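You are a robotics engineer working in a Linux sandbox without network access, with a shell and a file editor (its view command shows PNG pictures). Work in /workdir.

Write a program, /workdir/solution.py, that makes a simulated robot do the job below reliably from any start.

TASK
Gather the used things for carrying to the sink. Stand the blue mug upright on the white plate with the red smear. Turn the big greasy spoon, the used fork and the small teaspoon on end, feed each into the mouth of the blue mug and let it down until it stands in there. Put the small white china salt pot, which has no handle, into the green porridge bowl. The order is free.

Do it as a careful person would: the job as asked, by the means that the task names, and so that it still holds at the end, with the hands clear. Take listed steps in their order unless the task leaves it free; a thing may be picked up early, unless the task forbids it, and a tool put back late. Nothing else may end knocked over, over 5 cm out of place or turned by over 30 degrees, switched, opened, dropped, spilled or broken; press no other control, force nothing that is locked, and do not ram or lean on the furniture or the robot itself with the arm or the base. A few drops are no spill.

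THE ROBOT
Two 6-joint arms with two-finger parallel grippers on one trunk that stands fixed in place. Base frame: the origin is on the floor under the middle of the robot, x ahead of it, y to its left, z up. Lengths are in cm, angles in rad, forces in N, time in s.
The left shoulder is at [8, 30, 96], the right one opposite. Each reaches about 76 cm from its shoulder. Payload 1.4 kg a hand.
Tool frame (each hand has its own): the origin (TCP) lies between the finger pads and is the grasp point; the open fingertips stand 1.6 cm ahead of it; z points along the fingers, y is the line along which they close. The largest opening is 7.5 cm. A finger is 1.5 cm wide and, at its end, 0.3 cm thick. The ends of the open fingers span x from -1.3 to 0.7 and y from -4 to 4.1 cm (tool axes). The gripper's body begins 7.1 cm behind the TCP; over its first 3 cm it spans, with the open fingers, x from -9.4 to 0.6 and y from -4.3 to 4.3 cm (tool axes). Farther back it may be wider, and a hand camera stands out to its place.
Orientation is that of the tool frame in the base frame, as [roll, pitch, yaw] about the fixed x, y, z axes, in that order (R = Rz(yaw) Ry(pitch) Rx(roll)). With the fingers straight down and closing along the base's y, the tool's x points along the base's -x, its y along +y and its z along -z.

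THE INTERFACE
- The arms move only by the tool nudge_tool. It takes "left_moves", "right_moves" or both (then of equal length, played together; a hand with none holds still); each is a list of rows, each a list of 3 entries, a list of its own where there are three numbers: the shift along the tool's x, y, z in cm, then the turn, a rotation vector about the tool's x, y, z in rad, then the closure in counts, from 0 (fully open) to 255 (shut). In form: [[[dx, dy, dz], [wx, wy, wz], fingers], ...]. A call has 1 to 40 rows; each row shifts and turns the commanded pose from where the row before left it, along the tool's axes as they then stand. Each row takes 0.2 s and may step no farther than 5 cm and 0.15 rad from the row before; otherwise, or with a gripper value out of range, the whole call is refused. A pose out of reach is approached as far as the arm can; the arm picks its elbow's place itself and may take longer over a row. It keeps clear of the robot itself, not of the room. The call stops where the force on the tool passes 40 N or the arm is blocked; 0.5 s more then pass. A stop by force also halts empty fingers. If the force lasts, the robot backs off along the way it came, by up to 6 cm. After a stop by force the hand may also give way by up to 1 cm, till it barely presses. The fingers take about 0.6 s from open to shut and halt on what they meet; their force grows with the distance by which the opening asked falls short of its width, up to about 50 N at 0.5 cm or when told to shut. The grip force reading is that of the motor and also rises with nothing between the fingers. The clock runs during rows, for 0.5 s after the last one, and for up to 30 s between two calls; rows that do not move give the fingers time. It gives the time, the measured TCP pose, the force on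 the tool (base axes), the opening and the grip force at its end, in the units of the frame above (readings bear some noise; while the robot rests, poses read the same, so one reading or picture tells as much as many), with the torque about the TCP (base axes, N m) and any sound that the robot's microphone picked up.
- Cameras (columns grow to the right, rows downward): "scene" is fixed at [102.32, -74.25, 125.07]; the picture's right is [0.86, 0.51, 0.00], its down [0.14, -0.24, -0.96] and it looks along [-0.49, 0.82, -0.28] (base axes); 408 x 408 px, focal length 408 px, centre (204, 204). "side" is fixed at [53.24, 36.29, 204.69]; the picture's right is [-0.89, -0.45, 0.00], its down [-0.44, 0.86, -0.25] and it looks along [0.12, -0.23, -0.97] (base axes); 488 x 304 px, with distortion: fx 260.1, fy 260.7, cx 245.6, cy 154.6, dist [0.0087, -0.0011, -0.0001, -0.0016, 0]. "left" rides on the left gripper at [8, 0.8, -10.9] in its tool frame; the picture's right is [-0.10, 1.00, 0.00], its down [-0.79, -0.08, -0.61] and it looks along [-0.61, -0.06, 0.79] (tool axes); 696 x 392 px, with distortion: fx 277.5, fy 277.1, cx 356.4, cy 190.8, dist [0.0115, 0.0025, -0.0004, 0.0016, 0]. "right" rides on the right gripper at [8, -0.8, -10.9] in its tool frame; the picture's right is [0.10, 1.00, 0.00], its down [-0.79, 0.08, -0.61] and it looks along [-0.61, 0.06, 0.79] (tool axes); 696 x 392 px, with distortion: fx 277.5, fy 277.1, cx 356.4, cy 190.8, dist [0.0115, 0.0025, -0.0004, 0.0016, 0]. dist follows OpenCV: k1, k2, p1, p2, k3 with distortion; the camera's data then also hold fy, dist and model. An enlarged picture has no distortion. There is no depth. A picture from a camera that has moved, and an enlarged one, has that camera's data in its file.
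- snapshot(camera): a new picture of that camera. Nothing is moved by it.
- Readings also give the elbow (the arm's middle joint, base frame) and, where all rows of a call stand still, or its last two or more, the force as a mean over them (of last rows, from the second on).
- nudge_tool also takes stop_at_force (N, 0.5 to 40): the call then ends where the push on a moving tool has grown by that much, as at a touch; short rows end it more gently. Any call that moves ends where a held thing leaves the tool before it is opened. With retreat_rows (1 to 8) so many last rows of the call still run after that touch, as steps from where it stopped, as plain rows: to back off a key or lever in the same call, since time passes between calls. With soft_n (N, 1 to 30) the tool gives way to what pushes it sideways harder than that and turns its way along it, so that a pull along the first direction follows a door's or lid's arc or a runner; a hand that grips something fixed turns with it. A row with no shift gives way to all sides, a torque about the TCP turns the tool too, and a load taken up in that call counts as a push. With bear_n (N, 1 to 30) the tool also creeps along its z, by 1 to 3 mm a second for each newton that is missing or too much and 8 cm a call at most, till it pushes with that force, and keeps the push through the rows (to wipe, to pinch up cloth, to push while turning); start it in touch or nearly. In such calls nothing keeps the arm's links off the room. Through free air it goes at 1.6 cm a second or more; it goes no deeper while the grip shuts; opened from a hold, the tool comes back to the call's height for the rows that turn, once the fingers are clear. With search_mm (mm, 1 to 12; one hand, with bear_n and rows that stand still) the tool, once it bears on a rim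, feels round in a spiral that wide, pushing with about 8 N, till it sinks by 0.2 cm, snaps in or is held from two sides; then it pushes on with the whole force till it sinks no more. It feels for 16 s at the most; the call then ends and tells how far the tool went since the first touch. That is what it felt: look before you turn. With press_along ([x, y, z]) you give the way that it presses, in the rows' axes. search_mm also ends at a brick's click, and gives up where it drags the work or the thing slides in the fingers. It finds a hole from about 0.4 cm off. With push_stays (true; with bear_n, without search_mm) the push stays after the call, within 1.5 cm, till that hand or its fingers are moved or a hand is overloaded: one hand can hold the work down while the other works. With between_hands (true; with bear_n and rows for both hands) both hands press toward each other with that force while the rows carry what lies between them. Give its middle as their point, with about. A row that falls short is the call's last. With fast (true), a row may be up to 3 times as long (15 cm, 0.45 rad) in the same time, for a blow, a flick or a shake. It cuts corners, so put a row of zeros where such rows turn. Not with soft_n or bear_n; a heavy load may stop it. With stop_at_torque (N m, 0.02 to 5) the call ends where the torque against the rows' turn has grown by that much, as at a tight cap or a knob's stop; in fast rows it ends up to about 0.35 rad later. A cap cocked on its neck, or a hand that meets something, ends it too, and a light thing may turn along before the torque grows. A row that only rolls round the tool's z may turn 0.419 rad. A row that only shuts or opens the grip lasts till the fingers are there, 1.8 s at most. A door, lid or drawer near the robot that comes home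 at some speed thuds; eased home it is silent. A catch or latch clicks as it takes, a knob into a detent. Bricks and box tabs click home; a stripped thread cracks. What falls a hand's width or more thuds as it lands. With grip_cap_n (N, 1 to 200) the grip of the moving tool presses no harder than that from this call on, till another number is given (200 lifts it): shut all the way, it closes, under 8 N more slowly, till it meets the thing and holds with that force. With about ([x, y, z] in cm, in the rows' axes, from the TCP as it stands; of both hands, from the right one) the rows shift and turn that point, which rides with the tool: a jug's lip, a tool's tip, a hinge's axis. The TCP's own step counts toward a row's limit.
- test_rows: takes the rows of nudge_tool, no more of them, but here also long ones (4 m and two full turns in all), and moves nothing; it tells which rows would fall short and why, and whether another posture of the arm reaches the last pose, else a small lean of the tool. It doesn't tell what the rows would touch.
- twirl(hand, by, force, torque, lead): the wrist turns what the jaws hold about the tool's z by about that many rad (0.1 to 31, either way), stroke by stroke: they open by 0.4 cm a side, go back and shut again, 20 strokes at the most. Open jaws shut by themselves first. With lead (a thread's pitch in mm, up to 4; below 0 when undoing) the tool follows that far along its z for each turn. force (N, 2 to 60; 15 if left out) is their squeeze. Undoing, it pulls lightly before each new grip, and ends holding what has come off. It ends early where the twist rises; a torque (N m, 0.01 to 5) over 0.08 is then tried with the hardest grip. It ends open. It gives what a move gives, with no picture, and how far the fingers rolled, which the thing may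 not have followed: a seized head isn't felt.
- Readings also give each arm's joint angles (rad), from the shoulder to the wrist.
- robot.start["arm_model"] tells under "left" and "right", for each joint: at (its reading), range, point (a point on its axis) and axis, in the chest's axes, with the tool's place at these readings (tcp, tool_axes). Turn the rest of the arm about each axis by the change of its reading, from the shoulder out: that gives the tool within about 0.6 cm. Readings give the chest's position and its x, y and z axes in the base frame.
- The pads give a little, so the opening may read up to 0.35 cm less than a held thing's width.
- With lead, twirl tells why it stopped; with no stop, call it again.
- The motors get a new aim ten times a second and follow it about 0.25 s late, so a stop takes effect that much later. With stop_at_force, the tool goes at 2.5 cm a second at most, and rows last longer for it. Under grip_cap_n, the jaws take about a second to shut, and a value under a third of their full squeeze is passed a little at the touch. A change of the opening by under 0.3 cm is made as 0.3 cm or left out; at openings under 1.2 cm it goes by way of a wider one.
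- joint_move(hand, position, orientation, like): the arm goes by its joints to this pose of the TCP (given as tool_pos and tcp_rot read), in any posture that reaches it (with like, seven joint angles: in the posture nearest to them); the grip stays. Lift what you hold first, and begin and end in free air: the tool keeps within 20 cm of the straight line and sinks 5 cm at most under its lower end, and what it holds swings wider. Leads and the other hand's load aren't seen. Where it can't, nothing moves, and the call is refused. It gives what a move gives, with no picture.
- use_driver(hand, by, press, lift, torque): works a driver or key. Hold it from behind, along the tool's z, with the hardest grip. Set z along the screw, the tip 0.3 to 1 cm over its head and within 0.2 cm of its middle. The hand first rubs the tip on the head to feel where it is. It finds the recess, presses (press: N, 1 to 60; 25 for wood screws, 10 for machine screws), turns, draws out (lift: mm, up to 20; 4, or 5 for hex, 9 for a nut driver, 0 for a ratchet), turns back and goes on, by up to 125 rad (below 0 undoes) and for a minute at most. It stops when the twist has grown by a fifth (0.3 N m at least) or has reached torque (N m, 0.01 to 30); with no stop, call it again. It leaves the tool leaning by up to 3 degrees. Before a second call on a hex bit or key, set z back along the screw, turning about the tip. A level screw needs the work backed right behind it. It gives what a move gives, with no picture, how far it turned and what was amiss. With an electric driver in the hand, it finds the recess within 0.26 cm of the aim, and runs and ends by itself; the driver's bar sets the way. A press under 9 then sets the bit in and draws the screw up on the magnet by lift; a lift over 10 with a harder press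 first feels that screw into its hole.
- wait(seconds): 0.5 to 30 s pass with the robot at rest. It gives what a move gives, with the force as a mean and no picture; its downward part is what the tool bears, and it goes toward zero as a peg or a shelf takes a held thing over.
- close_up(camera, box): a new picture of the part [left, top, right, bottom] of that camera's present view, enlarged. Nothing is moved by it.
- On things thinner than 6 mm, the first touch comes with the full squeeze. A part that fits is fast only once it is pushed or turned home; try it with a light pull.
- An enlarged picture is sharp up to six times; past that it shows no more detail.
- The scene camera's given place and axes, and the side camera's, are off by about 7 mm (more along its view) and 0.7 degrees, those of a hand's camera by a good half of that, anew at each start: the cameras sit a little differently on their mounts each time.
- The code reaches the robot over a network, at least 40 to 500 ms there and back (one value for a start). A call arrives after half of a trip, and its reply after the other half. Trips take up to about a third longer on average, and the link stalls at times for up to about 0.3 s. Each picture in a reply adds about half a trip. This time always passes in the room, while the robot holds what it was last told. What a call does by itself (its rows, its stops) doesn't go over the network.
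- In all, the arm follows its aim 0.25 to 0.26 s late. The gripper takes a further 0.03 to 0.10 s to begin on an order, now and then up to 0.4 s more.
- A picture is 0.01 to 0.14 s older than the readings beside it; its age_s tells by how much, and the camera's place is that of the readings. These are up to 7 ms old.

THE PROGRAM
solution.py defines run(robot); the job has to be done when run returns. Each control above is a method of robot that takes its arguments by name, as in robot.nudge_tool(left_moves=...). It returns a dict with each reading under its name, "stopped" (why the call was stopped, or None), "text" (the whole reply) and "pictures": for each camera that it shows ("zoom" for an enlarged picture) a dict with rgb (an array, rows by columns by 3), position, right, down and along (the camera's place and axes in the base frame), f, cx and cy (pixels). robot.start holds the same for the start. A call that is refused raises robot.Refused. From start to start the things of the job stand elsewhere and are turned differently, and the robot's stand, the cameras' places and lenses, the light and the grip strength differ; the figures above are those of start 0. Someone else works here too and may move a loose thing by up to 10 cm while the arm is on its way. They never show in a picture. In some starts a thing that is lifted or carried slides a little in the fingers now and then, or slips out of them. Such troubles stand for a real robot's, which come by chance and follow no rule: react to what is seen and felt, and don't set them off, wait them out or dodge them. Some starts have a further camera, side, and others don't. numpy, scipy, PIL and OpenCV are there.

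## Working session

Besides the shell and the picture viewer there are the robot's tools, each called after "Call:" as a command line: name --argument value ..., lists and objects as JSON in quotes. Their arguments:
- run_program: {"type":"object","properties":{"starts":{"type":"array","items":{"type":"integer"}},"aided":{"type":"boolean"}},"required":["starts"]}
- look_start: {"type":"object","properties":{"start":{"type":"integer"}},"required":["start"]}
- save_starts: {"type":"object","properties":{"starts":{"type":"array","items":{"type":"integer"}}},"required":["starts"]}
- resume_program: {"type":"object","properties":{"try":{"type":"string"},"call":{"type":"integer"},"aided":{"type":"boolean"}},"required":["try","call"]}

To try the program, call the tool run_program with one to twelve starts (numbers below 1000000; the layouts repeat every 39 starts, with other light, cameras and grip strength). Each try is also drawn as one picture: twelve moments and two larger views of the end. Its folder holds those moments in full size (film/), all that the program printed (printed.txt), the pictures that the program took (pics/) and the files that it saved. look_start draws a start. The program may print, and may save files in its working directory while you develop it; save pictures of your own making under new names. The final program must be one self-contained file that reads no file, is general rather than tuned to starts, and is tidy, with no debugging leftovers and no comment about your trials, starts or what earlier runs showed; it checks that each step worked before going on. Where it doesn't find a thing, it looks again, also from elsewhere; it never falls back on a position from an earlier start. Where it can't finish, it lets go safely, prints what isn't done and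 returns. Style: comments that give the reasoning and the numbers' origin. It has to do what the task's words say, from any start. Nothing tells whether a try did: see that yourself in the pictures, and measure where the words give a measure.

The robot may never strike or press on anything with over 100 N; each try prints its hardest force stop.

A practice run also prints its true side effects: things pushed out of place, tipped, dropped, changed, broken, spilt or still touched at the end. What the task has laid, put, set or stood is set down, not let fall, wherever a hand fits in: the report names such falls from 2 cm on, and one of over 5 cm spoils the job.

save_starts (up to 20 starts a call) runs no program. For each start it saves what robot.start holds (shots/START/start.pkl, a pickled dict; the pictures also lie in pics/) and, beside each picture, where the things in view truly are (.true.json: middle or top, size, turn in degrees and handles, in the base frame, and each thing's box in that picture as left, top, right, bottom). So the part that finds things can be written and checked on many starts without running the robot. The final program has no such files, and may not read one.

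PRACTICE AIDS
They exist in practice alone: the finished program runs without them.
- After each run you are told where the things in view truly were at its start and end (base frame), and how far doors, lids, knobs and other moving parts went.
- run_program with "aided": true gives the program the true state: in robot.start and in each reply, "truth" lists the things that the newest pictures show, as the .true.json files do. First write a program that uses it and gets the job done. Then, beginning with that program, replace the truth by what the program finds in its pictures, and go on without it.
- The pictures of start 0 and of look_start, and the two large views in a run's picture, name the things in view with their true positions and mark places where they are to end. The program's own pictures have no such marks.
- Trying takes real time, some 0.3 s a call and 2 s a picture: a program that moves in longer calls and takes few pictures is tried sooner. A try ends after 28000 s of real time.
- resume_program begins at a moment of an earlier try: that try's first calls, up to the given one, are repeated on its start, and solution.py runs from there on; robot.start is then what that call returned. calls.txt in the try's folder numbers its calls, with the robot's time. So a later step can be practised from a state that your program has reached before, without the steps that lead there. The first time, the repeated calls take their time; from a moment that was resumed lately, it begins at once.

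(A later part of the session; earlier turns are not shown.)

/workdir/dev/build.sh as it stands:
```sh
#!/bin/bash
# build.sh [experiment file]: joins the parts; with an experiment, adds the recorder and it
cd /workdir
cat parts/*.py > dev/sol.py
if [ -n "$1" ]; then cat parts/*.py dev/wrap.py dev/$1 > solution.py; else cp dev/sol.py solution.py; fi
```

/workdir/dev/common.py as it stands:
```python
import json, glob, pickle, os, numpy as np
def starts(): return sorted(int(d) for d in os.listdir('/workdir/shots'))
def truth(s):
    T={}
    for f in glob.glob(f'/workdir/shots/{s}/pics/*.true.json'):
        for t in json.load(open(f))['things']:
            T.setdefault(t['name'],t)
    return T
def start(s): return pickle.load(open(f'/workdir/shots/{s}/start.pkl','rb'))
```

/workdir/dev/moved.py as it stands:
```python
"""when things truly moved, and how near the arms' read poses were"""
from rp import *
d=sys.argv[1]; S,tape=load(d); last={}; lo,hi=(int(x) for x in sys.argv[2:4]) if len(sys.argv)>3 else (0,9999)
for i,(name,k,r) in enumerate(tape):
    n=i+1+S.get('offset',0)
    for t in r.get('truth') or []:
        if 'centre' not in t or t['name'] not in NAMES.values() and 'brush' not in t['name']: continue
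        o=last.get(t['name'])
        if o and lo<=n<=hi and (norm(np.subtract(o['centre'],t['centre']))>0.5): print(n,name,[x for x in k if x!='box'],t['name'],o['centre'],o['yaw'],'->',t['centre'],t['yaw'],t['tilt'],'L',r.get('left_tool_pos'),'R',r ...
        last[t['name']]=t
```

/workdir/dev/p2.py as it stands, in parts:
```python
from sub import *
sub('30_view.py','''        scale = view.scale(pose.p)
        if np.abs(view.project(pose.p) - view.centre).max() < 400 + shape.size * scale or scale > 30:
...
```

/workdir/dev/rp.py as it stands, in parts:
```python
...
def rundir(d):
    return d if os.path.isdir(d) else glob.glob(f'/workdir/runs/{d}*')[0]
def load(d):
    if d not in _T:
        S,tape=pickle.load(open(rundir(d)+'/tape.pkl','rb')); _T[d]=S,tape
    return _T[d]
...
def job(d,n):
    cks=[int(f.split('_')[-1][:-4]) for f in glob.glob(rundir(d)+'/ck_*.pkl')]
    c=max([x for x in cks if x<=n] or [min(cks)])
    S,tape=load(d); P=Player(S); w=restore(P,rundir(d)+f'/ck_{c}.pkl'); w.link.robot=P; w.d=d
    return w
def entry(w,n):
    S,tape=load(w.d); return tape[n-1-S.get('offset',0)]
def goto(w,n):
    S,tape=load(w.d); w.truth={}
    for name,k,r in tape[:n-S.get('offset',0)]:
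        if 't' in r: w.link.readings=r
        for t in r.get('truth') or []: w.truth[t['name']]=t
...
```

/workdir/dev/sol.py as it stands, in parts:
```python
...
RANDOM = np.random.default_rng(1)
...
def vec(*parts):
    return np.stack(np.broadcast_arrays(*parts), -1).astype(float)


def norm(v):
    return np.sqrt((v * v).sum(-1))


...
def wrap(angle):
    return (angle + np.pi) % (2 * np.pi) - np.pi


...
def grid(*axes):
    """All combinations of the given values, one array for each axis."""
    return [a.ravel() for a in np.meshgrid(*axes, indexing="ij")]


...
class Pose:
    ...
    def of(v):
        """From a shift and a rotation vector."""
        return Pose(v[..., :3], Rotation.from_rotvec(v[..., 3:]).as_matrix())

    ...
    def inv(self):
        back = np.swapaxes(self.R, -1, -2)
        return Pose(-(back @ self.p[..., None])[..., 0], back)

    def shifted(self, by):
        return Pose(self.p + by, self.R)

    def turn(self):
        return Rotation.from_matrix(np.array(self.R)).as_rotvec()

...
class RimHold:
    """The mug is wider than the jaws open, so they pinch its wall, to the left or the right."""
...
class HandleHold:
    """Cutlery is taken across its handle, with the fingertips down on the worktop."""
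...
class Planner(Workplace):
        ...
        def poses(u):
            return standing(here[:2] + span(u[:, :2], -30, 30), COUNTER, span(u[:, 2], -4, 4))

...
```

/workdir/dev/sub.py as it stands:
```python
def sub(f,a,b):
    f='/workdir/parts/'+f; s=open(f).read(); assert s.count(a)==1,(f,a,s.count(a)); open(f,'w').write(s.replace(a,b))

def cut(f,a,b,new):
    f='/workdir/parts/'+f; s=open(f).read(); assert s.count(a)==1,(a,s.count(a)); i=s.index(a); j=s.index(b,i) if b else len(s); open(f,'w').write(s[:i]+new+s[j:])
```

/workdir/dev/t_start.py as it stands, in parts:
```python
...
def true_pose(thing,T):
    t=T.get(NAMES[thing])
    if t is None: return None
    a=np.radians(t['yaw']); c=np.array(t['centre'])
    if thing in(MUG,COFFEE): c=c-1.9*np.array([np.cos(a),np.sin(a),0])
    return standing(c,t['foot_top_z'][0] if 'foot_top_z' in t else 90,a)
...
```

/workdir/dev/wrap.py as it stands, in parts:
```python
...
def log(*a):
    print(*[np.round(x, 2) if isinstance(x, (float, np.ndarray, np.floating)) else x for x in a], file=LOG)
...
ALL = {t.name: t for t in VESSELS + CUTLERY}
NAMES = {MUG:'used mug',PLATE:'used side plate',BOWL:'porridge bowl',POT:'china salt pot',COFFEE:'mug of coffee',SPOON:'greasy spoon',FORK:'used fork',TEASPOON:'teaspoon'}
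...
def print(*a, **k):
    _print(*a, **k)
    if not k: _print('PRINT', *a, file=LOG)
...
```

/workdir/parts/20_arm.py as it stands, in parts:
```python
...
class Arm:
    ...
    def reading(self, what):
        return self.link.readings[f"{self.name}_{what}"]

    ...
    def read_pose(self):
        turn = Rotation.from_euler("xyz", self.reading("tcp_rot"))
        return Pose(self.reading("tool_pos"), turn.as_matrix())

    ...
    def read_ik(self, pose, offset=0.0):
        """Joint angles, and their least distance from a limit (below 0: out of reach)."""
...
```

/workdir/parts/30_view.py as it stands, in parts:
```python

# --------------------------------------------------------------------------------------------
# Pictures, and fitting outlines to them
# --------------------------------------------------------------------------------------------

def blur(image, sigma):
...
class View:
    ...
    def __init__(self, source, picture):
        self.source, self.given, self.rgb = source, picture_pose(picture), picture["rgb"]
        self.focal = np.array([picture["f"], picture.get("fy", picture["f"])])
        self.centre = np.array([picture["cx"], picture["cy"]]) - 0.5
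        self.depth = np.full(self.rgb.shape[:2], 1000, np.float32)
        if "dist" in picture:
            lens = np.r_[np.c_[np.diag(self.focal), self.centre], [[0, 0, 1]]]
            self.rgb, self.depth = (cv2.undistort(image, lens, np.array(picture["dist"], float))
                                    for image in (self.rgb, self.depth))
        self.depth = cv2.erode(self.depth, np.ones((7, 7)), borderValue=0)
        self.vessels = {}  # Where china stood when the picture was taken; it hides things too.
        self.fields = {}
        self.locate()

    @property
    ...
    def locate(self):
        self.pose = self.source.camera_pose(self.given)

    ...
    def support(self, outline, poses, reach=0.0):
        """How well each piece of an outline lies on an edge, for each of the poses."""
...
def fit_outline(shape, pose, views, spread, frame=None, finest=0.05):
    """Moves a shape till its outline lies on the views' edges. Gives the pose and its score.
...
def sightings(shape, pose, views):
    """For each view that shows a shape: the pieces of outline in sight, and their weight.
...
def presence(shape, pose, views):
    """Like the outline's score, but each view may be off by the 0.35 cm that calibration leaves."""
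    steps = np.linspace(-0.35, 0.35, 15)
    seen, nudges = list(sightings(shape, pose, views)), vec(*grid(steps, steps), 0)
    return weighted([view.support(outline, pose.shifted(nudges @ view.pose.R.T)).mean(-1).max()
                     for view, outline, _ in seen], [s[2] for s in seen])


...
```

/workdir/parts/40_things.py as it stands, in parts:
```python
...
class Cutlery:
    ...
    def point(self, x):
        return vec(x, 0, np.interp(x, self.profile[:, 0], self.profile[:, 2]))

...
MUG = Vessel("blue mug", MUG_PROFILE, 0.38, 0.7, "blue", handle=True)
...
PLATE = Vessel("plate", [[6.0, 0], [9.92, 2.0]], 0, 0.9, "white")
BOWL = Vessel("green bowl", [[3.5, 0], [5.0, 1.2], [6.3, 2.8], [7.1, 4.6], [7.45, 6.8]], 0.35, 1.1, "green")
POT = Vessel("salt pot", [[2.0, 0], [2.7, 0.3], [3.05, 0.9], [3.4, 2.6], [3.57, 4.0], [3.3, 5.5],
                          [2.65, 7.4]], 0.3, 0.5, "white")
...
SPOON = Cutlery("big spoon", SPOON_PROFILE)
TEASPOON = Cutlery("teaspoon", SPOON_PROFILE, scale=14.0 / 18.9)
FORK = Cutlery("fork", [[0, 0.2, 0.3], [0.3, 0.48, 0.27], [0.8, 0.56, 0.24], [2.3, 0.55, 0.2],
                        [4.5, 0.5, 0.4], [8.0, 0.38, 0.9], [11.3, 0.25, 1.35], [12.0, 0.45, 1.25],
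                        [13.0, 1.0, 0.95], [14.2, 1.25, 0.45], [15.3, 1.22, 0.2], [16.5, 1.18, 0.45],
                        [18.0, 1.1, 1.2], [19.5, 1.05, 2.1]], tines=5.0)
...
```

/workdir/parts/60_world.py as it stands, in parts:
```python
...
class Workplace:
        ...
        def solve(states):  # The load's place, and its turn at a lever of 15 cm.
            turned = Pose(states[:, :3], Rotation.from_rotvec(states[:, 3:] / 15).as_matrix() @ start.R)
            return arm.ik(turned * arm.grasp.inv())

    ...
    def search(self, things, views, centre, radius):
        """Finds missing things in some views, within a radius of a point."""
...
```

View /workdir/dev/m.png

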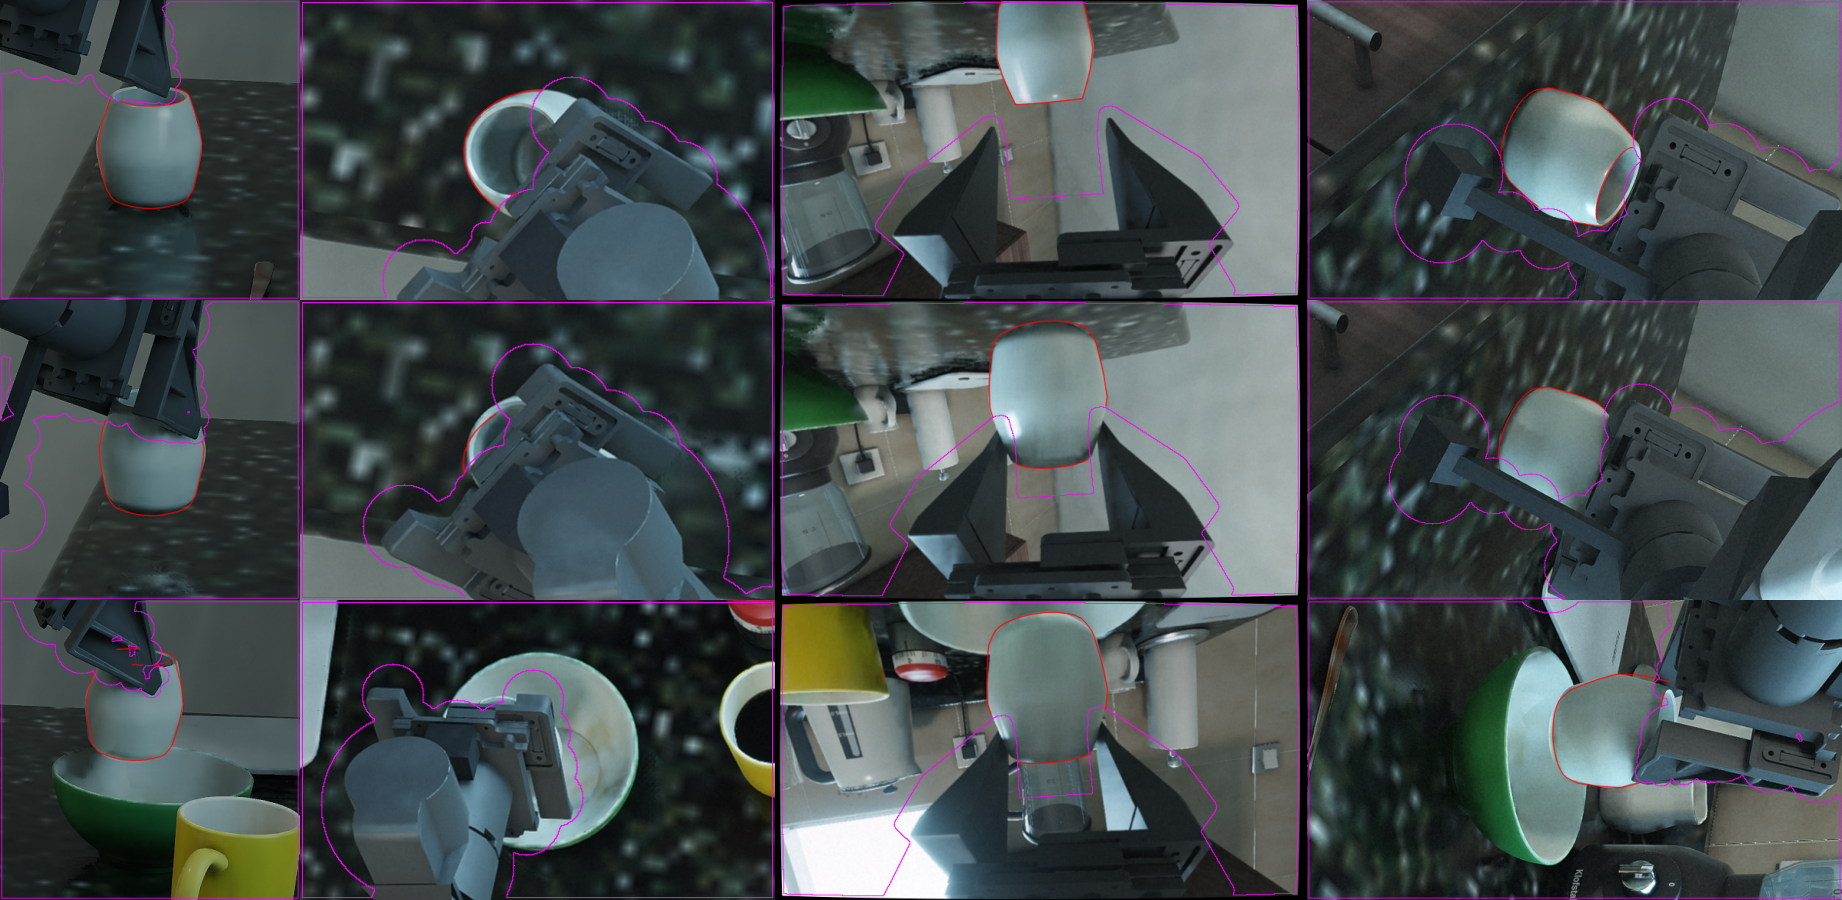

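```bash
cd /workdir/dev; cat > e.py <<'E'
from sub import *
sub('30_view.py','''        self.fields = {}
        self.locate()''','''        self.fields = {}
        self.doubt = 0.5  # How far the view may be off sideways, as the working hand has it.
        self.locate()''')
sub('30_view.py','''

# --------------------------------------------------------------------------------------------
# Calibration on''','''

def track(shape, pose, views, spread, frame=None):
    """Fits a shape to a few views, and shifts these till they agree about it.

    Calibration can leave a view 1 cm off. A fit to such views would be blurred, or would turn
    the shape to please them all. So each view has its own say on where the shape is, across its
    line of sight, and they are weighed by how clear and how trusted they are.
    """
    pose = fit_outline(shape, pose, views, spread, frame, finest=0.3)[0]
    for width in (1.2, 0.4):
        steps = np.linspace(-width, width, 31)
        nudges, says = vec(*grid(steps, steps), 0), []
        for view, outline, weight in sightings(shape, pose, views):
            shifts = nudges @ view.pose.R.T
            scores = view.support(outline, pose.shifted(shifts), width / 15).mean(-1) - 0.06 * norm(nudges) ** 2
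            across = np.eye(3) - np.outer(view.pose.R[:, 2], view.pose.R[:, 2])
            says.append((view, across, shifts[scores.argmax()], min(weight, 1) * (scores.max() / view.doubt) ** 2))
        mean = np.linalg.solve(0.1 * np.eye(3) + sum(trust * across for _, across, _, trust in says),
                               np.zeros(3) + sum(trust * shift for _, _, shift, trust in says))
        for view, across, shift, _ in says:
            view.pose = view.pose.shifted(across @ mean - shift)
        pose = fit_outline(shape, pose.shifted(mean), views, width / 2 * np.array(spread), frame)[0]
    return pose, presence(shape, pose, views)


# --------------------------------------------------------------------------------------------
# Calibration on''')
E
python3 e.py; ./build.sh exp7.py; cat > t_track.py <<'E'
from rp import *
import re,copy
QUIET[0]=1
SL={POT:[0.8,0.3,0.8,0.03,0.1,0.03],MUG:RimHold.slack}
def groups(d):
    L=open(rundir(d)+'/log.txt').read().split('\n'); S,tape=load(d); out=[]; first=None
    for i,l in enumerate(L):
        m=re.search(r'(\d+)-\d+ measure_load\((\w+).*grasp p\[(.*?)\] r\[(.*?)\] gap (\S+)',l)
        if m:
            th=[t for t in ALL.values() if 'presence '+t.name in L[i-1]][0]
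            n=int(m[1]); ns=[n]
            while tape[ns[0]-2][0] in('snapshot','close_up'): ns.insert(0,ns[0]-1)
            g=Pose.of(np.r_[[float(x) for x in m[3].split()],np.radians([float(x) for x in m[4].split()])])
            out.append((th,m[2],ns,g,float(m[5])))
    return out
def centred(th,g):
    if th is POT: return g(np.array([[0,0,4.]]))[0]
    if th is MUG: return g(np.array([[0,0,8.]]))[0]
    pts=g(th.point(np.linspace(-th.size,th.size,200))); k=np.abs(pts[:,0]+.2).argmin(); return np.r_[np.linspace(-th.size,th.size,200)[k],pts[k,1:]]
if __name__=='__main__':
  for d in sys.argv[1:]:
    print(d)
    for th,an,ns,g,gap in groups(d):
        w=job(d,ns[0]); a=w.arms[an=='right']; w.poses.pop(th,0); goto(w,ns[0]); a.load,a.grasp=th,g
        vs=[view(w,n) for n in ns]
        for v in vs: v.doubt=0.15 if v.source is a else 0.5
        sl=np.array(SL.get(th,HandleHold.slack)); t=time.time()
        start=a.pose*Pose.of(RANDOM.uniform(-.5,.5,6)*sl)*g
        old=[v.pose for v in vs]
        dp,ds=track(th,(a.pose*g).shifted([3.5,-3.5,2.5]),vs,sl,a.pose)
        for v,o in zip(vs,old): v.pose=o
        t=time.time(); p,s=track(th,start,vs,sl,a.pose); g2=a.pose.inv()*p
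        print('%-9s %3d old %s new %s turn %4.1f t%3.0f/%3s s %.2f decoy %.2f'%(th.name,ns[-1],centred(th,g),centred(th,g2),np.degrees(norm((g.inv()*g2).turn())),np.degrees(p.tilt),w.truth[NAMES[th]].get('tilt'),s,ds),' '.join('%s%.1f'%(v.source.name[:2],norm(v.pose.p-o.p)) for v,o in zip(vs,old)),'%.1fs'%(time.time()-t),flush=True)
E
(python3 t_track.py 012_start49 012_start77 012_start51 > o1 2>&1 &  python3 t_track.py 012_start41 012_start61 > o2 2>&1; wait); cat o1 o2
```

```text
012_start49
salt pot   63 old [ 0.87 -0.48  1.52] new [1.91 0.   1.12] turn  2.8 t 22/  2 s 0.23 decoy 0.14 sc0.3 si0.0 le0.1 ri0.6 0.3s
012_start77
salt pot   56 old [ 1.77 -0.09  1.66] new [ 1.86 -0.01  1.71] turn  2.7 t  1/  1 s 0.51 decoy 0.12 sc0.8 si0.3 le0.4 ri0.1 0.4s
salt pot   64 old [ 0.49 -0.05  0.91] new [ 0.58 -0.06  1.09] turn  1.6 t 22/ 16 s 0.46 decoy 0.07 sc1.3 si0.3 le0.6 ri0.0 0.4s
012_start51
salt pot   58 old [ 0.97 -0.05  1.48] new [1.15 0.01 1.58] turn  3.3 t  1/  1 s 0.44 decoy 0.11 sc0.0 si0.1 le0.0 ri0.3 0.4s
salt pot   65 old [ 0.75 -0.11  1.21] new [1.16 0.04 1.28] turn  6.6 t  2/  5 s 0.37 decoy 0.09 sc0.2 si0.2 le0.0 ri0.1 0.3s
blue mug   99 old [ 1.62 -3.74  0.53] new [ 1.33 -3.5   0.21] turn  2.9 t  1/  3 s 0.37 decoy 0.09 sc0.4 si0.3 le0.2 ri0.6 1.2s
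blue mug  106 old [ 1.41 -3.52  0.19] new [ 1.23 -3.58  0.2 ] turn  7.8 t  2/  1 s 0.41 decoy 0.08 sc0.1 si0.2 le0.2 ri0.4 1.3s
fork      134 old [-3.09 -0.02  1.64] new [-3.28 -0.02  1.77] turn  8.5 t 14/  3 s 0.48 decoy 0.37 sc0.6 si0.1 le0.0 ri0.1 0.9s
fork      140 old [-2.99 -0.12  1.16] new [-3.18 -0.02  1.12] turn  7.2 t 80/ 80 s 0.47 decoy 0.14 sc0.2 si0.1 le0.0 ri0.6 0.9s
big spoon 170 old [-3.09 -0.5   4.67] new [-3.09 -0.51  4.72] turn  1.3 t 15/ 17 s 0.40 decoy 0.20 sc0.0 si0.6 le0.0 ri0.6 0.7s
big spoon 206 old [-2.71  0.1   1.05] new [-2.23  0.12  1.34] turn  3.4 t  9/ 17 s 0.51 decoy 0.16 sc0.4 si0.3 le0.0 ri0.3 0.6s
big spoon 212 old [-2.99 -0.03  1.24] new [-2.9  -0.08  1.32] turn  6.1 t 82/ 82 s 0.46 decoy 0.21 sc0.3 si0.4 le0.0 ri0.5 0.6s
teaspoon  240 old [ 0.32 -0.47  2.  ] new [ 0.25 -1.07  1.85] turn  7.4 t  3/  4 s 0.33 decoy 0.29 sc0.3 si0.0 le0.2 ri0.2 0.6s
teaspoon  298 old [-4.12 -0.25  2.29] new [-4.19 -0.09  1.82] turn  3.8 t 16/  8 s 0.61 decoy 0.32 sc0.4 si0.5 le0.1 ri0.6 0.6s
teaspoon  304 old [-3.76  0.09  1.22] new [-3.34 -0.54  1.04] turn  1.7 t 78/ 78 s 0.38 decoy 0.21 sc0.1 si0.4 le0.0 ri0.6 0.5s
teaspoon  309 old [-3.69  0.05  1.05] new [-3.62 -0.21  1.4 ] turn  2.6 t 79/ 79 s 0.40 decoy 0.17 sc0.3 si0.6 le0.1 ri0.6 0.5s
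012_start41
salt pot   58 old [ 1.55 -0.12  1.51] new [ 1.5  -0.28  1.78] turn  6.6 t  1/  1 s 0.36 decoy 0.03 sc0.1 si0.1 le0.1 ri0.4 0.5s
salt pot   65 old [ 2.55 -0.15  1.72] new [ 2.41 -0.25  1.74] turn  2.2 t  3/  3 s 0.39 decoy 0.12 sc0.1 si0.1 le0.1 ri0.6 0.4s
blue mug  106 old [0.38 3.26 0.27] new [ 0.59  3.4  -0.05] turn  3.8 t  1/  1 s 0.44 decoy 0.13 sc0.5 si0.0 le0.4 ri0.1 0.8s
blue mug  113 old [0.33 3.34 0.01] new [ 0.44  3.39 -0.02] turn  2.9 t  4/  3 s 0.50 decoy 0.12 sc0.1 si0.0 le0.6 ri0.0 0.7s
fork      149 old [-2.99  0.28  1.26] new [-3.18  0.22  1.24] turn  3.6 t 11/  1 s 0.49 decoy 0.09 sc0.5 si0.4 le0.0 ri0.1 0.7s
fork      156 old [-3.09 -0.01  1.74] new [-3.67  0.01  1.7 ] turn  4.9 t 78/ 78 s 0.46 decoy 0.21 sc0.6 si0.5 le0.0 ri0.4 1.2s
big spoon 186 old [-2.71 -0.07  1.33] new [-2.71 -0.04  1.44] turn  3.5 t  4/  0 s 0.45 decoy 0.30 sc0.1 si0.2 le0.2 ri0.0 0.5s
big spoon 230 old [-1.76  0.21  0.66] new [-1.76 -0.02  0.25] turn  2.0 t 79/102 s 0.33 decoy 0.27 sc0.7 si0.2 le0.1 ri0.0 0.7s
big spoon 236 old [-6.7   2.02  5.02] new [-6.32  1.91  4.85] turn  1.7 t 41/ 93 s 0.36 decoy 0.32 sc0.4 si0.6 le0.0 ri0.0 0.8s
big spoon 290 old [-3.56 -0.02  1.4 ] new [-3.47 -0.37  0.81] turn  5.9 t  7/  1 s 0.44 decoy 0.26 sc0.1 si0.0 le0.4 ri0.0 0.6s
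big spoon 298 old [-3.47 -0.12  0.92] new [-3.37 -0.14  0.86] turn  1.6 t 81/ 81 s 0.40 decoy 0.07 sc0.1 si0.2 le0.3 ri0.0 0.6s
teaspoon  331 old [-3.69 -0.05  1.4 ] new [-3.62 -0.07  1.46] turn  0.9 t  1/  1 s 0.56 decoy 0.26 sc0.4 si0.7 le0.3 ri0.0 0.5s
teaspoon  337 old [-3.9  -0.06  1.52] new [-3.69  0.1   1.37] turn 10.1 t 74/ 75 s 0.45 decoy 0.20 sc0.1 si0.1 le0.1 ri0.0 0.6s
012_start61
salt pot   55 old [1.53 0.01 1.46] new [ 1.42 -0.01  1.87] turn  2.1 t  3/  0 s 0.33 decoy 0.12 sc0.4 si0.4 le1.1 ri0.1 0.4s
salt pot   65 old [1.84 0.01 1.99] new [ 1.69 -0.03  1.76] turn  2.8 t 10/  8 s 0.42 decoy 0.07 sc0.1 si0.0 le0.4 ri0.0 0.4s
blue mug   98 old [0.39 3.62 0.36] new [0.38 3.51 0.55] turn  4.3 t  2/  2 s 0.45 decoy 0.08 sc0.1 si0.2 ri0.0 0.5s
blue mug  105 old [0.44 3.43 0.39] new [0.45 3.68 0.32] turn  5.0 t  1/  0 s 0.40 decoy 0.07 sc0.1 si0.0 le0.5 ri0.1 0.8s
fork      133 old [-2.79 -0.29  1.1 ] new [-2.4  0.1  1. ] turn  4.3 t  9/  1 s 0.54 decoy 0.17 sc0.4 si0.5 le0.4 ri0.1 0.7s
fork      140 old [-2.11  0.32  1.1 ] new [-2.3   0.12  1.38] turn  1.7 t 82/ 80 s 0.53 decoy 0.20 sc0.4 si0.3 le0.2 ri0.0 0.9s
big spoon 168 old [-2.99 -0.04  0.54] new [-3.37 -0.26  0.56] turn  9.0 t 12/  2 s 0.39 decoy 0.38 sc0.1 si0.0 le0.3 ri0.1 0.5s
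big spoon 175 old [-3.47  0.1   1.1 ] new [-3.85  0.06  1.39] turn  8.1 t 82/ 83 s 0.47 decoy 0.30 sc0.5 si0.4 le0.3 ri0.0 0.6s
teaspoon  201 old [-3.55 -0.04  1.4 ] new [-3.62 -0.01  1.2 ] turn  3.9 t  8/ 11 s 0.54 decoy 0.09 sc0.1 si0.0 le0.9 ri0.0 0.5s
teaspoon  207 old [-3.41  0.02  1.32] new [-3.48  0.25  1.36] turn  4.9 t 84/ 83 s 0.44 decoy 0.29 sc0.0 si0.5 le0.2 ri0.0 0.5s
```

```bash
cd /workdir; dev/lg 012_start77 11 36; cd dev; python3 moved.py 012_start77 50 66 | cut -c1-200; grep -h -A1 'watch(.*) (' ../runs/01[12]*/log.txt | grep -o 'settle.*off.*' | sed -E 's/settle\(//' | cut -c1-110 | head -40
```

```text
37-37 plan_grasp(salt pot) -> (right BellyHold [62.36 -4.68 96.81 y-159 t117.3]) 
 presence salt pot [63.41 -4.65 90.44 y0 t0.0] 0.48 sc:0.18 si:0.51 le:0.47 ri:0.58 ERR [-0.1 -0.5 0.4] y-179.0 t0
 44-45 settle off [0.01 0.21 0.13] 0.8
 46-48 settle off [ 0.1 0.04 -0.02] 0.2
 50-52 settle off [-0.02 0.07 0.15] 0.1
 presence salt pot [63.02 -4.84 93.63 y-0 t3.3] 0.32 sc:0.13 si:0.56 le:0.20 ri:0.38 ERR [-0.2 -0.8 0.6] y-179.0 t1
 56-56 measure_load grasp p[ 5.44 -0.1 3.25] r[ 21. -112. -14.] gap 6.25
 56-56 plan_homing(right) 7.33 [80.48 -26.05 91.62 y-19 t10.6]) 
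 58-60 settle off [-0.12 0.04 0.28] 0.4
 presence green bowl [81.80 -25.83 89.95 y0 t0.0] 0.38 sc:0.34 si:0.53 le:0.34 ri:0.00 ERR [-0.4 -0.6 -0. ] y-26.0 t0
 presence salt pot [80.82 -26.10 101.80 y-21 t23.4] 0.33 sc:0.02 si:0.75 le:0.57 ri:0.27 ERR [-0.2 -0.8 -0. ] y163.0 t16
 64-64 measure_load grasp p[ 3.7 -0.2 3.29] r[ 24. -125. -15.] gap 6.25
 64-64 plan_homing(right) 86.26 [80.60 -24.63 91.93 y-18 t16.8]) 
 64-64 plan_rest(right) -> [66.34 -29.50 90.00 y-58 t0.0] 
 67-74 settle off [0.34 0.07 0.68] 1.5
 74-75 touch_down(1 1.50) at [66.27 -29.11 97.13 y141 t125.9] gap 6.03
 75-76 touch_down(2 2.20) at [66.21 -29.09 97.14 y141 t126.2] gap 6.03
 66 set_down(right [66.34 -29.50 90.00 y-58 t0.0] 1.50 2.00) SETBACK the salt pot does not go down far enough
 64 lay_aside(right) SETBACK the salt pot does not go down far enough
56 put_in(right) SETBACK the salt pot does not go down far enough
50 nudge_tool ['right_moves'] china salt pot [63.5, -3.9, 93.7] -179.0 -> [62.6, -4.3, 94.3] -179.0 4 L [22.91, 21.67, 110.81] R [61.86, -4.31, 99.03]
51 nudge_tool ['right_moves'] china salt pot [62.6, -4.3, 94.3] -179.0 -> [63.4, -4.1, 96.1] -179.0 1 L [22.91, 21.67, 110.81] R [62.36, -4.03, 100.91]
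52 nudge_tool ['right_moves'] china salt pot [63.4, -4.1, 96.1] -179.0 -> [63.4, -4.0, 96.6] -179.0 1 L [22.91, 21.67, 110.81] R [62.31, -3.95, 101.48]
58 nudge_tool ['right_moves'] china salt pot [63.4, -4.0, 96.7] -179.0 -> [79.0, -24.9, 101.2] 163.0 11 L [44.82, 0.69, 115.42] R [78.34, -25.56, 106.69]
59 nudge_tool ['right_moves'] china salt pot [79.0, -24.9, 101.2] 163.0 -> [79.7, -25.1, 102.4] 162.0 14 L [44.82, 0.69, 115.43] R [78.84, -25.54, 105.54]
60 nudge_tool ['right_moves'] china salt pot [79.7, -25.1, 102.4] 162.0 -> [79.5, -25.2, 103.9] 163.0 15 L [44.82, 0.68, 115.43] R [78.38, -25.49, 107.63]
61 close_up ['camera'] china salt pot [79.5, -25.2, 103.9] 163.0 -> [79.4, -25.2, 104.4] 163.0 15 L None R None
62 close_up ['camera'] china salt pot [79.4, -25.2, 104.4] 163.0 -> [79.4, -25.2, 105.4] 163.0 16 L None R None
63 close_up ['camera'] china salt pot [79.4, -25.2, 105.4] 163.0 -> [79.5, -25.2, 105.9] 162.0 17 L None R None
64 snapshot ['camera'] china salt pot [79.5, -25.2, 105.9] 162.0 -> [79.6, -25.2, 105.2] 163.0 16 L None R None
65 nudge_tool ['left_moves'] china salt pot [79.6, -25.2, 105.2] 163.0 -> [79.5, -25.2, 103.5] 163.0 14 L [27.69, -10.18, 117.86] R [78.32, -25.52, 108.63]
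66 nudge_tool ['right_moves'] china salt pot [79.5, -25.2, 103.5] 163.0 -> [67.0, -28.3, 96.2] 123.0 8 L [27.67, -10.18, 117.84] R [66.76, -28.54, 100.63]
```

```bash
cd /workdir/dev; cat > t1.py <<'E'
from rp import *
d='012_start77'; w=job(d,56); R=w.arms[1]; goto(w,57); cmd=None
for n in range(50,67):
    name,k,r=entry(w,n); goto(w,n)
    if 'right_tool_pos' in r:
        print(n,r['t'],r['right_tool_pos'],r['right_joint angles'],R.read_ik(R.read_pose)[1].round(3),r['right_contact_force'],len(k.get('right_moves',[])), np.sum([x[0] for x in k.get('right_moves',[[[0,0,0]]])],0))
        extra=[l for l in r['text'].split('\n') if ':' not in l[:24] and 'joints allow' not in l]
        if extra: print(extra)
    else: print(n,k['camera'],[ (p['position'],p.get('age_s')) for p in r['pictures'].values()],list(r))
E
python3 t1.py
```

```text
50 115.3 [61.86, -4.31, 99.03] [0.429, 0.609, 0.0, 1.354, 0.075, 1.58, 0.054] 0.561 [-1.2, -0.3, -4.0] 6 [-2.86  0.2  -1.28]
51 117.1 [62.36, -4.03, 100.91] [0.433, 0.599, 0.0, 1.335, 0.058, 1.587, 0.052] 0.542 [0.8, -0.5, -3.7] 6 [-2.52  0.21 -0.47]
52 118.2 [62.31, -3.95, 101.48] [0.433, 0.59, 0.0, 1.333, 0.056, 1.585, 0.052] 0.542 [5.4, 1.9, -1.3] 2 [ 0.    0.15 -0.18]
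53 scene [(array([ 54.79, 100.99, 165.05]), 0.099)] ['stopped', 'text', '4.43 times; it has an f, cx and cy of its own', 'truth', 'pictures']
54 side [(array([ 49.47, -32.54, 214.47]), 0.116)] ['stopped', 'text', '5.95 times; it has an f, cx and cy of its own', 'truth', 'pictures']
55 left [(array([ 12.04,  21.9 , 119.01]), 0.118)] ['stopped', 'text', '4.11 times; it has an f, cx and cy of its own', 'truth', 'pictures']
56 right [(array([50.46, -9.7 , 98.46]), 0.098)] ['stopped', 'text', 'taken', 'truth', 'pictures']
57 123.7 [62.3, -3.94, 101.51] [0.433, 0.59, 0.0, 1.335, 0.056, 1.585, 0.052] 0.541 [4.6, 1.4, -1.2] 0 [0 0 0]
58 127.6 [78.34, -25.56, 106.69] [0.047, 1.159, 0.0, 0.286, 0.318, 1.517, 0.035] 0.001 [-4.5, 0.6, -0.3] 15 [ -8.47 -24.71   8.11]
59 128.7 [78.84, -25.54, 105.54] [0.049, 1.21, 0.0, 0.23, 0.321, 1.525, 0.026] -0.002 [1.4, 0.0, -5.7] 2 [-0.88  0.13  0.07]
60 129.9 [78.38, -25.49, 107.63] [0.051, 1.18, 0.0, 0.227, 0.333, 1.525, 0.009] 0.002 [1.7, -0.8, -6.4] 3 [-2.09  0.03 -0.82]
61 scene [(array([ 54.79, 100.99, 165.05]), 0.1)] ['stopped', 'text', '4.58 times; it has an f, cx and cy of its own', 'truth', 'pictures']
62 side [(array([ 49.47, -32.54, 214.47]), 0.09)] ['stopped', 'text', '5.81 times; it has an f, cx and cy of its own', 'truth', 'pictures']
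63 left [(array([ 32.3 ,   3.2 , 120.04]), 0.096)] ['stopped', 'text', '3.79 times; it has an f, cx and cy of its own', 'truth', 'pictures']
64 right [(array([ 66.51, -27.34, 102.56]), 0.099)] ['stopped', 'text', 'taken', 'truth', 'pictures']
65 142.3 [78.32, -25.52, 108.63] [0.051, 1.162, 0.0, 0.239, 0.319, 1.525, 0.009] 0.001 [1.0, 0.7, -3.3] 0 [0 0 0]
66 145.6 [66.76, -28.54, 100.63] [0.129, 0.731, 0.0, 0.993, 0.517, 2.093, 0.541] 0.271 [-2.5, 0.4, -1.4] 12 [11.64 -5.16 -6.42]
```

```bash
cd /workdir/dev; cat t_start.py | head -40; cat > t1.py <<'E'
from t_plan import *
for s in starts():
    T=truth(s); B=np.array([[8,30,0],[8,-30,0]])
    def r(th):
        p=true_pose(th,T)
        return '%5.1f%s'%(norm((p.p-B)[:,:2]).min(),'LR'[norm((p.p-B)[:,:2]).argmin()]) if p is not None else '   ?  '
    P=true_pose(PLATE,T); o=''
    for n,t in T.items():
        if n not in ('used mug','used side plate','porridge bowl','china salt pot','mug of coffee','greasy spoon','used fork','teaspoon','mug dirty','dial') and 'centre' in t and s in (0,1,2,3):
            o+=' %s %s'%(n,(P.inv()(np.array([t['centre']]))[0]).round())
    print(s,*[th.name[-5:]+r(th) for th in (PLATE,MUG,BOWL,POT,FORK,SPOON,TEASPOON)],o)
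E
python3 t1.py
```

```text
from sol import *
from common import *
import time
NAMES={MUG:'used mug',PLATE:'used side plate',BOWL:'porridge bowl',POT:'china salt pot',COFFEE:'mug of coffee',SPOON:'greasy spoon',FORK:'used fork',TEASPOON:'teaspoon'}
def true_pose(thing,T):
    t=T.get(NAMES[thing])
    if t is None: return None
    a=np.radians(t['yaw']); c=np.array(t['centre'])
    if thing in(MUG,COFFEE): c=c-1.9*np.array([np.cos(a),np.sin(a),0])
    return standing(c,t['foot_top_z'][0] if 'foot_top_z' in t else 90,a)
class Fake:
    class Refused(Exception): pass
    def __init__(s,S): s.start=S
if __name__=='__main__':
  for s in starts():
    S=start(s); T=truth(s); w=Workplace(Fake(S)); v=w.cameras[0].overview
    for a in w.arms: v.hide_balls(a.balls(a.joints,a.gap))
    o=[]; t=time.time()
    for th in VESSELS:
        p,sc=find_vessel(th,[v],w.places); tp=true_pose(th,T)
        o.append('%s %.2f %4.1f'%(th.name[:5],sc,norm(p.p-tp.p) if p is not None and tp is not None else -1))
    print(s,' | '.join(o),'%.1fs'%(time.time()-t))
0 plate 56.1L e mug 75.9R  bowl 72.2L t pot 52.2L fork 45.5L spoon 44.1R spoon 53.4R  top drawer [-44.  -6. -13.] dish brush [-58. -11.   2.] second drawer [-44.  -6. -29.] right crockery cupboard door [  4.  14. -41.]
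1 plate 51.7R e mug 60.3R  bowl 64.4L t pot 43.4L fork 47.6L spoon 49.8R spoon 44.0R  top drawer [  8. -40. -13.] kitchen scale tare button [15. 54.  2.]
2 plate 55.0R e mug 57.3R  bowl 64.3L t pot 38.0L fork 48.8L spoon 44.7R spoon 39.2R  top drawer [ 42.   6. -13.] left crockery cupboard door [-51. -14. -41.]
3 plate 51.2L e mug 71.3R  bowl 66.9L t pot 45.6L fork 45.0L spoon 44.9R spoon 40.0R  top drawer [ 42.   6. -13.] dish brush [55. 10.  2.] second drawer [ 42.   5. -29.] right crockery cupboard door [ -6. -14. -41.]
4 plate 53.3L e mug 52.2R  bowl 65.9L t pot 37.0L fork 34.0L spoon 41.1R spoon 34.0R 
5 plate 50.6L e mug 65.8R  bowl 59.2L t pot 31.0L fork 43.4L spoon 32.0R spoon 38.9R 
6 plate 54.3L e mug 59.4R  bowl 60.8L t pot 41.6L fork 43.4L spoon 39.5R spoon 47.9R 
7 plate 39.3L e mug 62.3R  bowl 54.6L t pot 37.1L fork 39.1L spoon 46.4R spoon 34.2R 
8 plate 43.2R e mug 59.5R  bowl 64.7L t pot 36.5L fork 45.2L spoon 46.4R spoon 36.1R 
9 plate 53.3L e mug 56.6R  bowl 54.2L t pot 31.8L fork 43.0L spoon 41.1R spoon 38.0R 
10 plate 45.6L e mug 58.6R  bowl 63.3L t pot 42.9L fork 46.3L spoon 40.8R spoon 50.3R 
11 plate 55.0L e mug 60.0R  bowl 66.5L t pot 39.1L fork 47.4L spoon 56.2R spoon 40.2R 
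12 plate 36.7L e mug 63.3L  bowl 57.4L t pot 27.4L fork 38.1L spoon 41.7L spoon 53.2L 
13 plate 57.5L e mug 63.3R  bowl 60.4L t pot 38.3L fork 41.6L spoon 37.3R spoon 48.4R 
14 plate 46.3L e mug 60.5R  bowl 55.6L t pot 26.6L fork 36.8L spoon 27.8R spoon 38.3R 
16 plate 53.3L e mug 59.7R  bowl 61.2L t pot 33.0L fork 41.9L spoon 41.1R spoon 30.0R 
17 plate 45.8R e mug 65.1R  bowl 64.2L t pot 37.5L fork 48.8L spoon 41.5R spoon 47.1R 
18 plate 50.7L e mug 56.9R  bowl 67.0L t pot 43.0L fork 38.3L spoon 52.1R spoon 39.1R 
20 plate 53.3L e mug 59.9R  bowl 55.4L t pot 37.3L fork 38.3L spoon 30.3R spoon 43.0R 
21 plate 57.5L e mug 62.3R  bowl 64.1L t pot 38.5L fork 41.8L spoon 38.5R spoon 47.9R 
22 plate 38.4R e mug 56.7R  bowl 70.5R t pot 60.0R fork 46.8R spoon 39.9R spoon 28.4R 
23 plate 53.3L e mug 59.5R  bowl 54.8L t pot 33.4L fork 44.3L spoon 40.9R spoon 40.2R 
24 plate 57.5L e mug 59.2R  bowl 58.8L t pot 36.9L fork 47.5L spoon 37.8R spoon 49.0R 
25 plate 50.6L e mug 59.7R  bowl 60.8L t pot 38.4L fork 35.5L spoon 44.1R spoon 32.5R 
26 plate 47.9L e mug 57.9R  bowl 55.3L t pot 33.0L fork 43.6L spoon 42.4R spoon 29.3R 
27 plate 39.3R e mug 62.3R  bowl 65.1R t pot 42.9R fork 31.9R spoon 36.7R spoon 49.5R 
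28 plate 53.3L e mug 56.8R  bowl 60.4L t pot 38.1L fork 42.6L spoon 32.9R spoon 40.0R 
29 plate 53.3L e mug 58.5R  bowl 60.0L t pot 34.0L fork 45.9L spoon 32.3R spoon 36.2R 
30 plate 55.0R e mug 69.9R  bowl 63.8L t pot 39.4L fork 50.0L spoon 36.4R spoon 41.7R 
31 plate 41.8L e mug 61.7R  bowl 56.2L t pot 31.9L fork 31.3L spoon 37.1R spoon 34.3R 
32 plate 55.0R e mug 59.7R  bowl 70.7L t pot 34.5L fork 47.9L spoon 44.7R spoon 37.2R 
33 plate 55.0L e mug 62.8R  bowl 68.6L t pot 38.0L fork 51.9L spoon 37.7R spoon 37.6R 
34 plate 41.8R e mug 57.2R  bowl 55.0L t pot 29.8L fork 44.4L spoon 24.5R spoon 31.5R 
35 plate 51.0R e mug 62.4R  bowl 64.2L t pot 36.7L fork 38.2L spoon 29.9R spoon 44.2R 
36 plate 57.6R e mug 66.9R  bowl 72.2L t pot 47.2L fork 55.2L spoon 45.1R spoon 48.1R 
37 plate 52.9L e mug 62.8R  bowl 61.8L t pot 47.1L fork 46.1L spoon 45.8R spoon 38.5R 
38 plate 43.4R e mug 56.1R  bowl 74.4R t pot 61.2R fork 52.4R spoon 34.8R spoon 31.7R 
```

```bash
cd /workdir/dev; cat > t1.py <<'E'
from rp import *
# command minus reading, per joint, against the load's lever
rows=[]
for d in ('011_start26','011_start4','012_start41','012_start49','012_start50','012_start51','012_start61','012_start77'):
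    S,tape=load(d); w=job(d,50); goto(w,0); w.link.readings=S
    cmd={a.name:a.read_pose for a in w.arms}
    for i,(name,k,r) in enumerate(tape):
        if 't' not in r: continue
        w.link.readings=r
        for a in w.arms:
            mv=k.get(a.name+'_moves')
            if not mv: continue
            p0=cmd[a.name]; p=p0
            for row in mv: p=p*Pose.of(np.r_[row[0],row[1]])
            if r['stopped'] or 'bear_n' in k: cmd[a.name]=a.read_pose; continue
            cmd[a.name]=p
            if norm(p.p-p0.p)>8:
                g=a.gap; kind='pot' if 5<g<7.3 else 'held' if 0.1<g<1.5 else 'free'
                rows.append((kind,d[-2:],i+1,norm((a.read_pose.p-a.base)[:2]),a.read_pose.p[2]-p.p[2],*np.degrees(wrap(a.joints-a.read_ik(p)[0])),a.reading('contact_force')[2]))
for kind in ('pot','held'):
    for r in sorted([r for r in rows if r[0]==kind],key=lambda r:r[3]): print(r[0],r[1],r[2],np.array(r[3:]).round(1))
F=np.array([r[3:] for r in rows if r[0]=='free'])
for lo in (0,30,45,55,65): 
    m=(F[:,0]>lo)&(F[:,0]<lo+15); print('free',lo,m.sum(),F[m].mean(0),F[m].std(0))
E
python3 t1.py
```

```text
pot 77 153 [ 19.    4.6  15.3  11.6 -20.7  15.8  19.8   4.9  -0.1]
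pot 49 115 [43.1 -1.2  0.1  0.9  0.5  0.9  0.6  0.1 -1.5]
pot 26 59 [56.3 -1.   0.1 -0.5  1.9  0.5 -0.4 -0.3 -5.3]
pot 51 60 [57.5 -0.6 -0.2 -0.1  0.4  1.6 -0.2 -0.1 -0.9]
pot 77 66 [60.8 -0.6  0.1 -0.1  0.5  1.  -0.5 -0.3 -1.4]
pot 77 80 [61.1 -2.9 -1.1  1.3  0.1  5.   0.1 -0.   3.8]
pot 49 65 [64.1 -3.2 -0.3  2.9 -1.8  4.1  0.1  0.2  1.3]
pot 41 60 [66.  -1.1 -0.   0.1  0.6  1.5 -0.  -0.4 -4.8]
pot t4 60 [66.8 -0.9 -0.1 -0.7  2.   0.6 -0.1 -0.2 -5.7]
pot 50 62 [66.9 -1.4  0.1  0.2  0.9  1.1  0.2  0.3 -5.6]
pot 61 57 [70.1 -1.5  0.2 -1.5  4.1 -0.1  0.3  0.2 -5.3]
pot 77 58 [72.5 -2.9  0.1  0.3  2.2  1.7  0.2 -0.2 -0.3]
held 51 242 [33.4 -1.2  1.   1.5  0.7 -0.8  0.9 -0.1  1.9]
held 51 300 [37.8 -0.5  0.3  0.5  0.9 -1.6 -0.4 -0.6 -0.2]
held 51 208 [39.5 -1.5 -0.  -0.2  2.4 -2.4 -2.1  0.4  0.9]
held 61 100 [40.3 -2.2 -0.3  0.   3.7 -1.8 -0.2  0.2 -2. ]
held 61 203 [40.4 -0.8 -1.1  0.4  0.7 -0.2 -1.2  0.4  2.2]
held 51 101 [40.6 -1.6  1.2  0.8  0.9  0.8  2.8 -0.3 -0.7]
held 51 136 [40.9 -1.2 -0.9  1.1  0.7 -0.5 -0.9  0.7  2.6]
held 61 170 [41.6 -1.4 -0.3  0.3  1.3  0.4 -0.1  0.6  1.5]
held 50 186 [42.2 -1.5  0.   2.   0.1 -0.5  0.9  0.1  0.1]
held 61 135 [43.2 -1.1  0.6  0.4  0.7  0.4  0.8  0.1  2.9]
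held 41 238 [43.5 -1.5 -0.   1.9  0.2 -0.1 -0.1  0.1 -0.2]
held 26 133 [51.3 -1.3 -0.5  1.1  0.3  0.8 -0.2  0.3  0.1]
held 26 99 [53.  -3.1 -0.1  2.   0.9  2.5 -0.4  0.4 -1.8]
held t4 106 [53.1 -1.7 -0.1  0.1  1.9  1.7 -0.6  0.3 -5.8]
held 26 204 [53.7 -0.8 -0.1 -1.   2.9 -1.7 -0.3 -0.4 -1.4]
held 26 169 [54.8 -2.3 -0.7  1.4  2.1 -1.7 -0.7  0.2  2.1]
held 41 108 [56.  -1.9 -0.1  0.3  1.3  2.5  0.  -0.1 -5.3]
held t4 147 [56.1 -0.  -0.3  0.  -0.1  0.1 -0.2 -0.   2.3]
held t4 181 [56.1 -0.8 -0.4  0.5 -0.1  1.9 -0.7  1.   0.9]
held 50 146 [56.8 -0.3 -0.2 -0.4  1.5 -1.3  0.6  0.7  0.3]
held 41 333 [57.  -0.3 -0.2  0.   0.3  0.1 -0.5  1.   2. ]
held 41 292 [57.5 -1.5 -0.2  0.8  1.4 -1.  -0.1  0.  -3. ]
held 41 225 [57.7 -2.7 -0.4  2.6 -0.7  1.6 -0.1  0.1 -0.4]
held t4 233 [59.8 -1.2 -0.2 -1.1  4.  -2.4 -0.2 -0.6  0.8]
held 50 108 [60.3 -2.3 -0.2  0.1  1.9  2.4  0.1  1.  -4.9]
held 50 251 [60.5 -0.4 -0.2 -0.1  0.3  1.1 -0.2  0.7  1.8]
held 50 214 [61.2 -1.  -0.  -0.3  2.1 -0.9 -0.4  0.1 -0.5]
held 41 151 [61.6 -0.8 -0.  -3.   7.2 -3.9  0.7  0.5 -4.8]
free 0 0 [nan nan nan nan nan nan nan nan nan] [nan nan nan nan nan nan nan nan nan]
free 30 99 [38.05 -0.15 -0.04 -0.47  0.85 -0.57 -0.    0.03 -0.77] [4.51 0.41 0.28 1.05 1.55 1.36 0.65 0.37 2.52]
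free 45 60 [50.84  0.02  0.03 -0.43  0.59 -0.37  0.06  0.07 -0.8 ] [4.05 0.8  0.3  1.06 1.58 1.42 0.61 0.44 2.57]
free 55 41 [62.31 -0.07 -0.12 -0.23  0.42 -0.06 -0.03  0.04 -0.19] [3.57 0.79 0.21 1.02 1.64 1.33 0.51 0.43 2.49]
free 65 10 [67.67  0.38 -0.1  -0.42 -0.03  0.3   0.03 -0.26 -0.01] [1.73 0.47 0.18 0.62 0.75 0.56 0.47 0.31 2.05]/workdir/dev/t1.py:24: RuntimeWarning: Mean of empty slice.
  m=(F[:,0]>lo)&(F[:,0]<lo+15); print('free',lo,m.sum(),F[m].mean(0),F[m].std(0))
numpy/_core/_methods.py:136: RuntimeWarning: invalid value encountered in divide
  ret = um.true_divide(
numpy/_core/_methods.py:222: RuntimeWarning: Degrees of freedom <= 0 for slice
  ret = _var(a, axis=axis, dtype=dtype, out=out, ddof=ddof,
numpy/_core/_methods.py:180: RuntimeWarning: invalid value encountered in divide
  arrmean = um.true_divide(arrmean, div, out=arrmean,
numpy/_core/_methods.py:211: RuntimeWarning: invalid value encountered in divide
  ret = um.true_divide(
```

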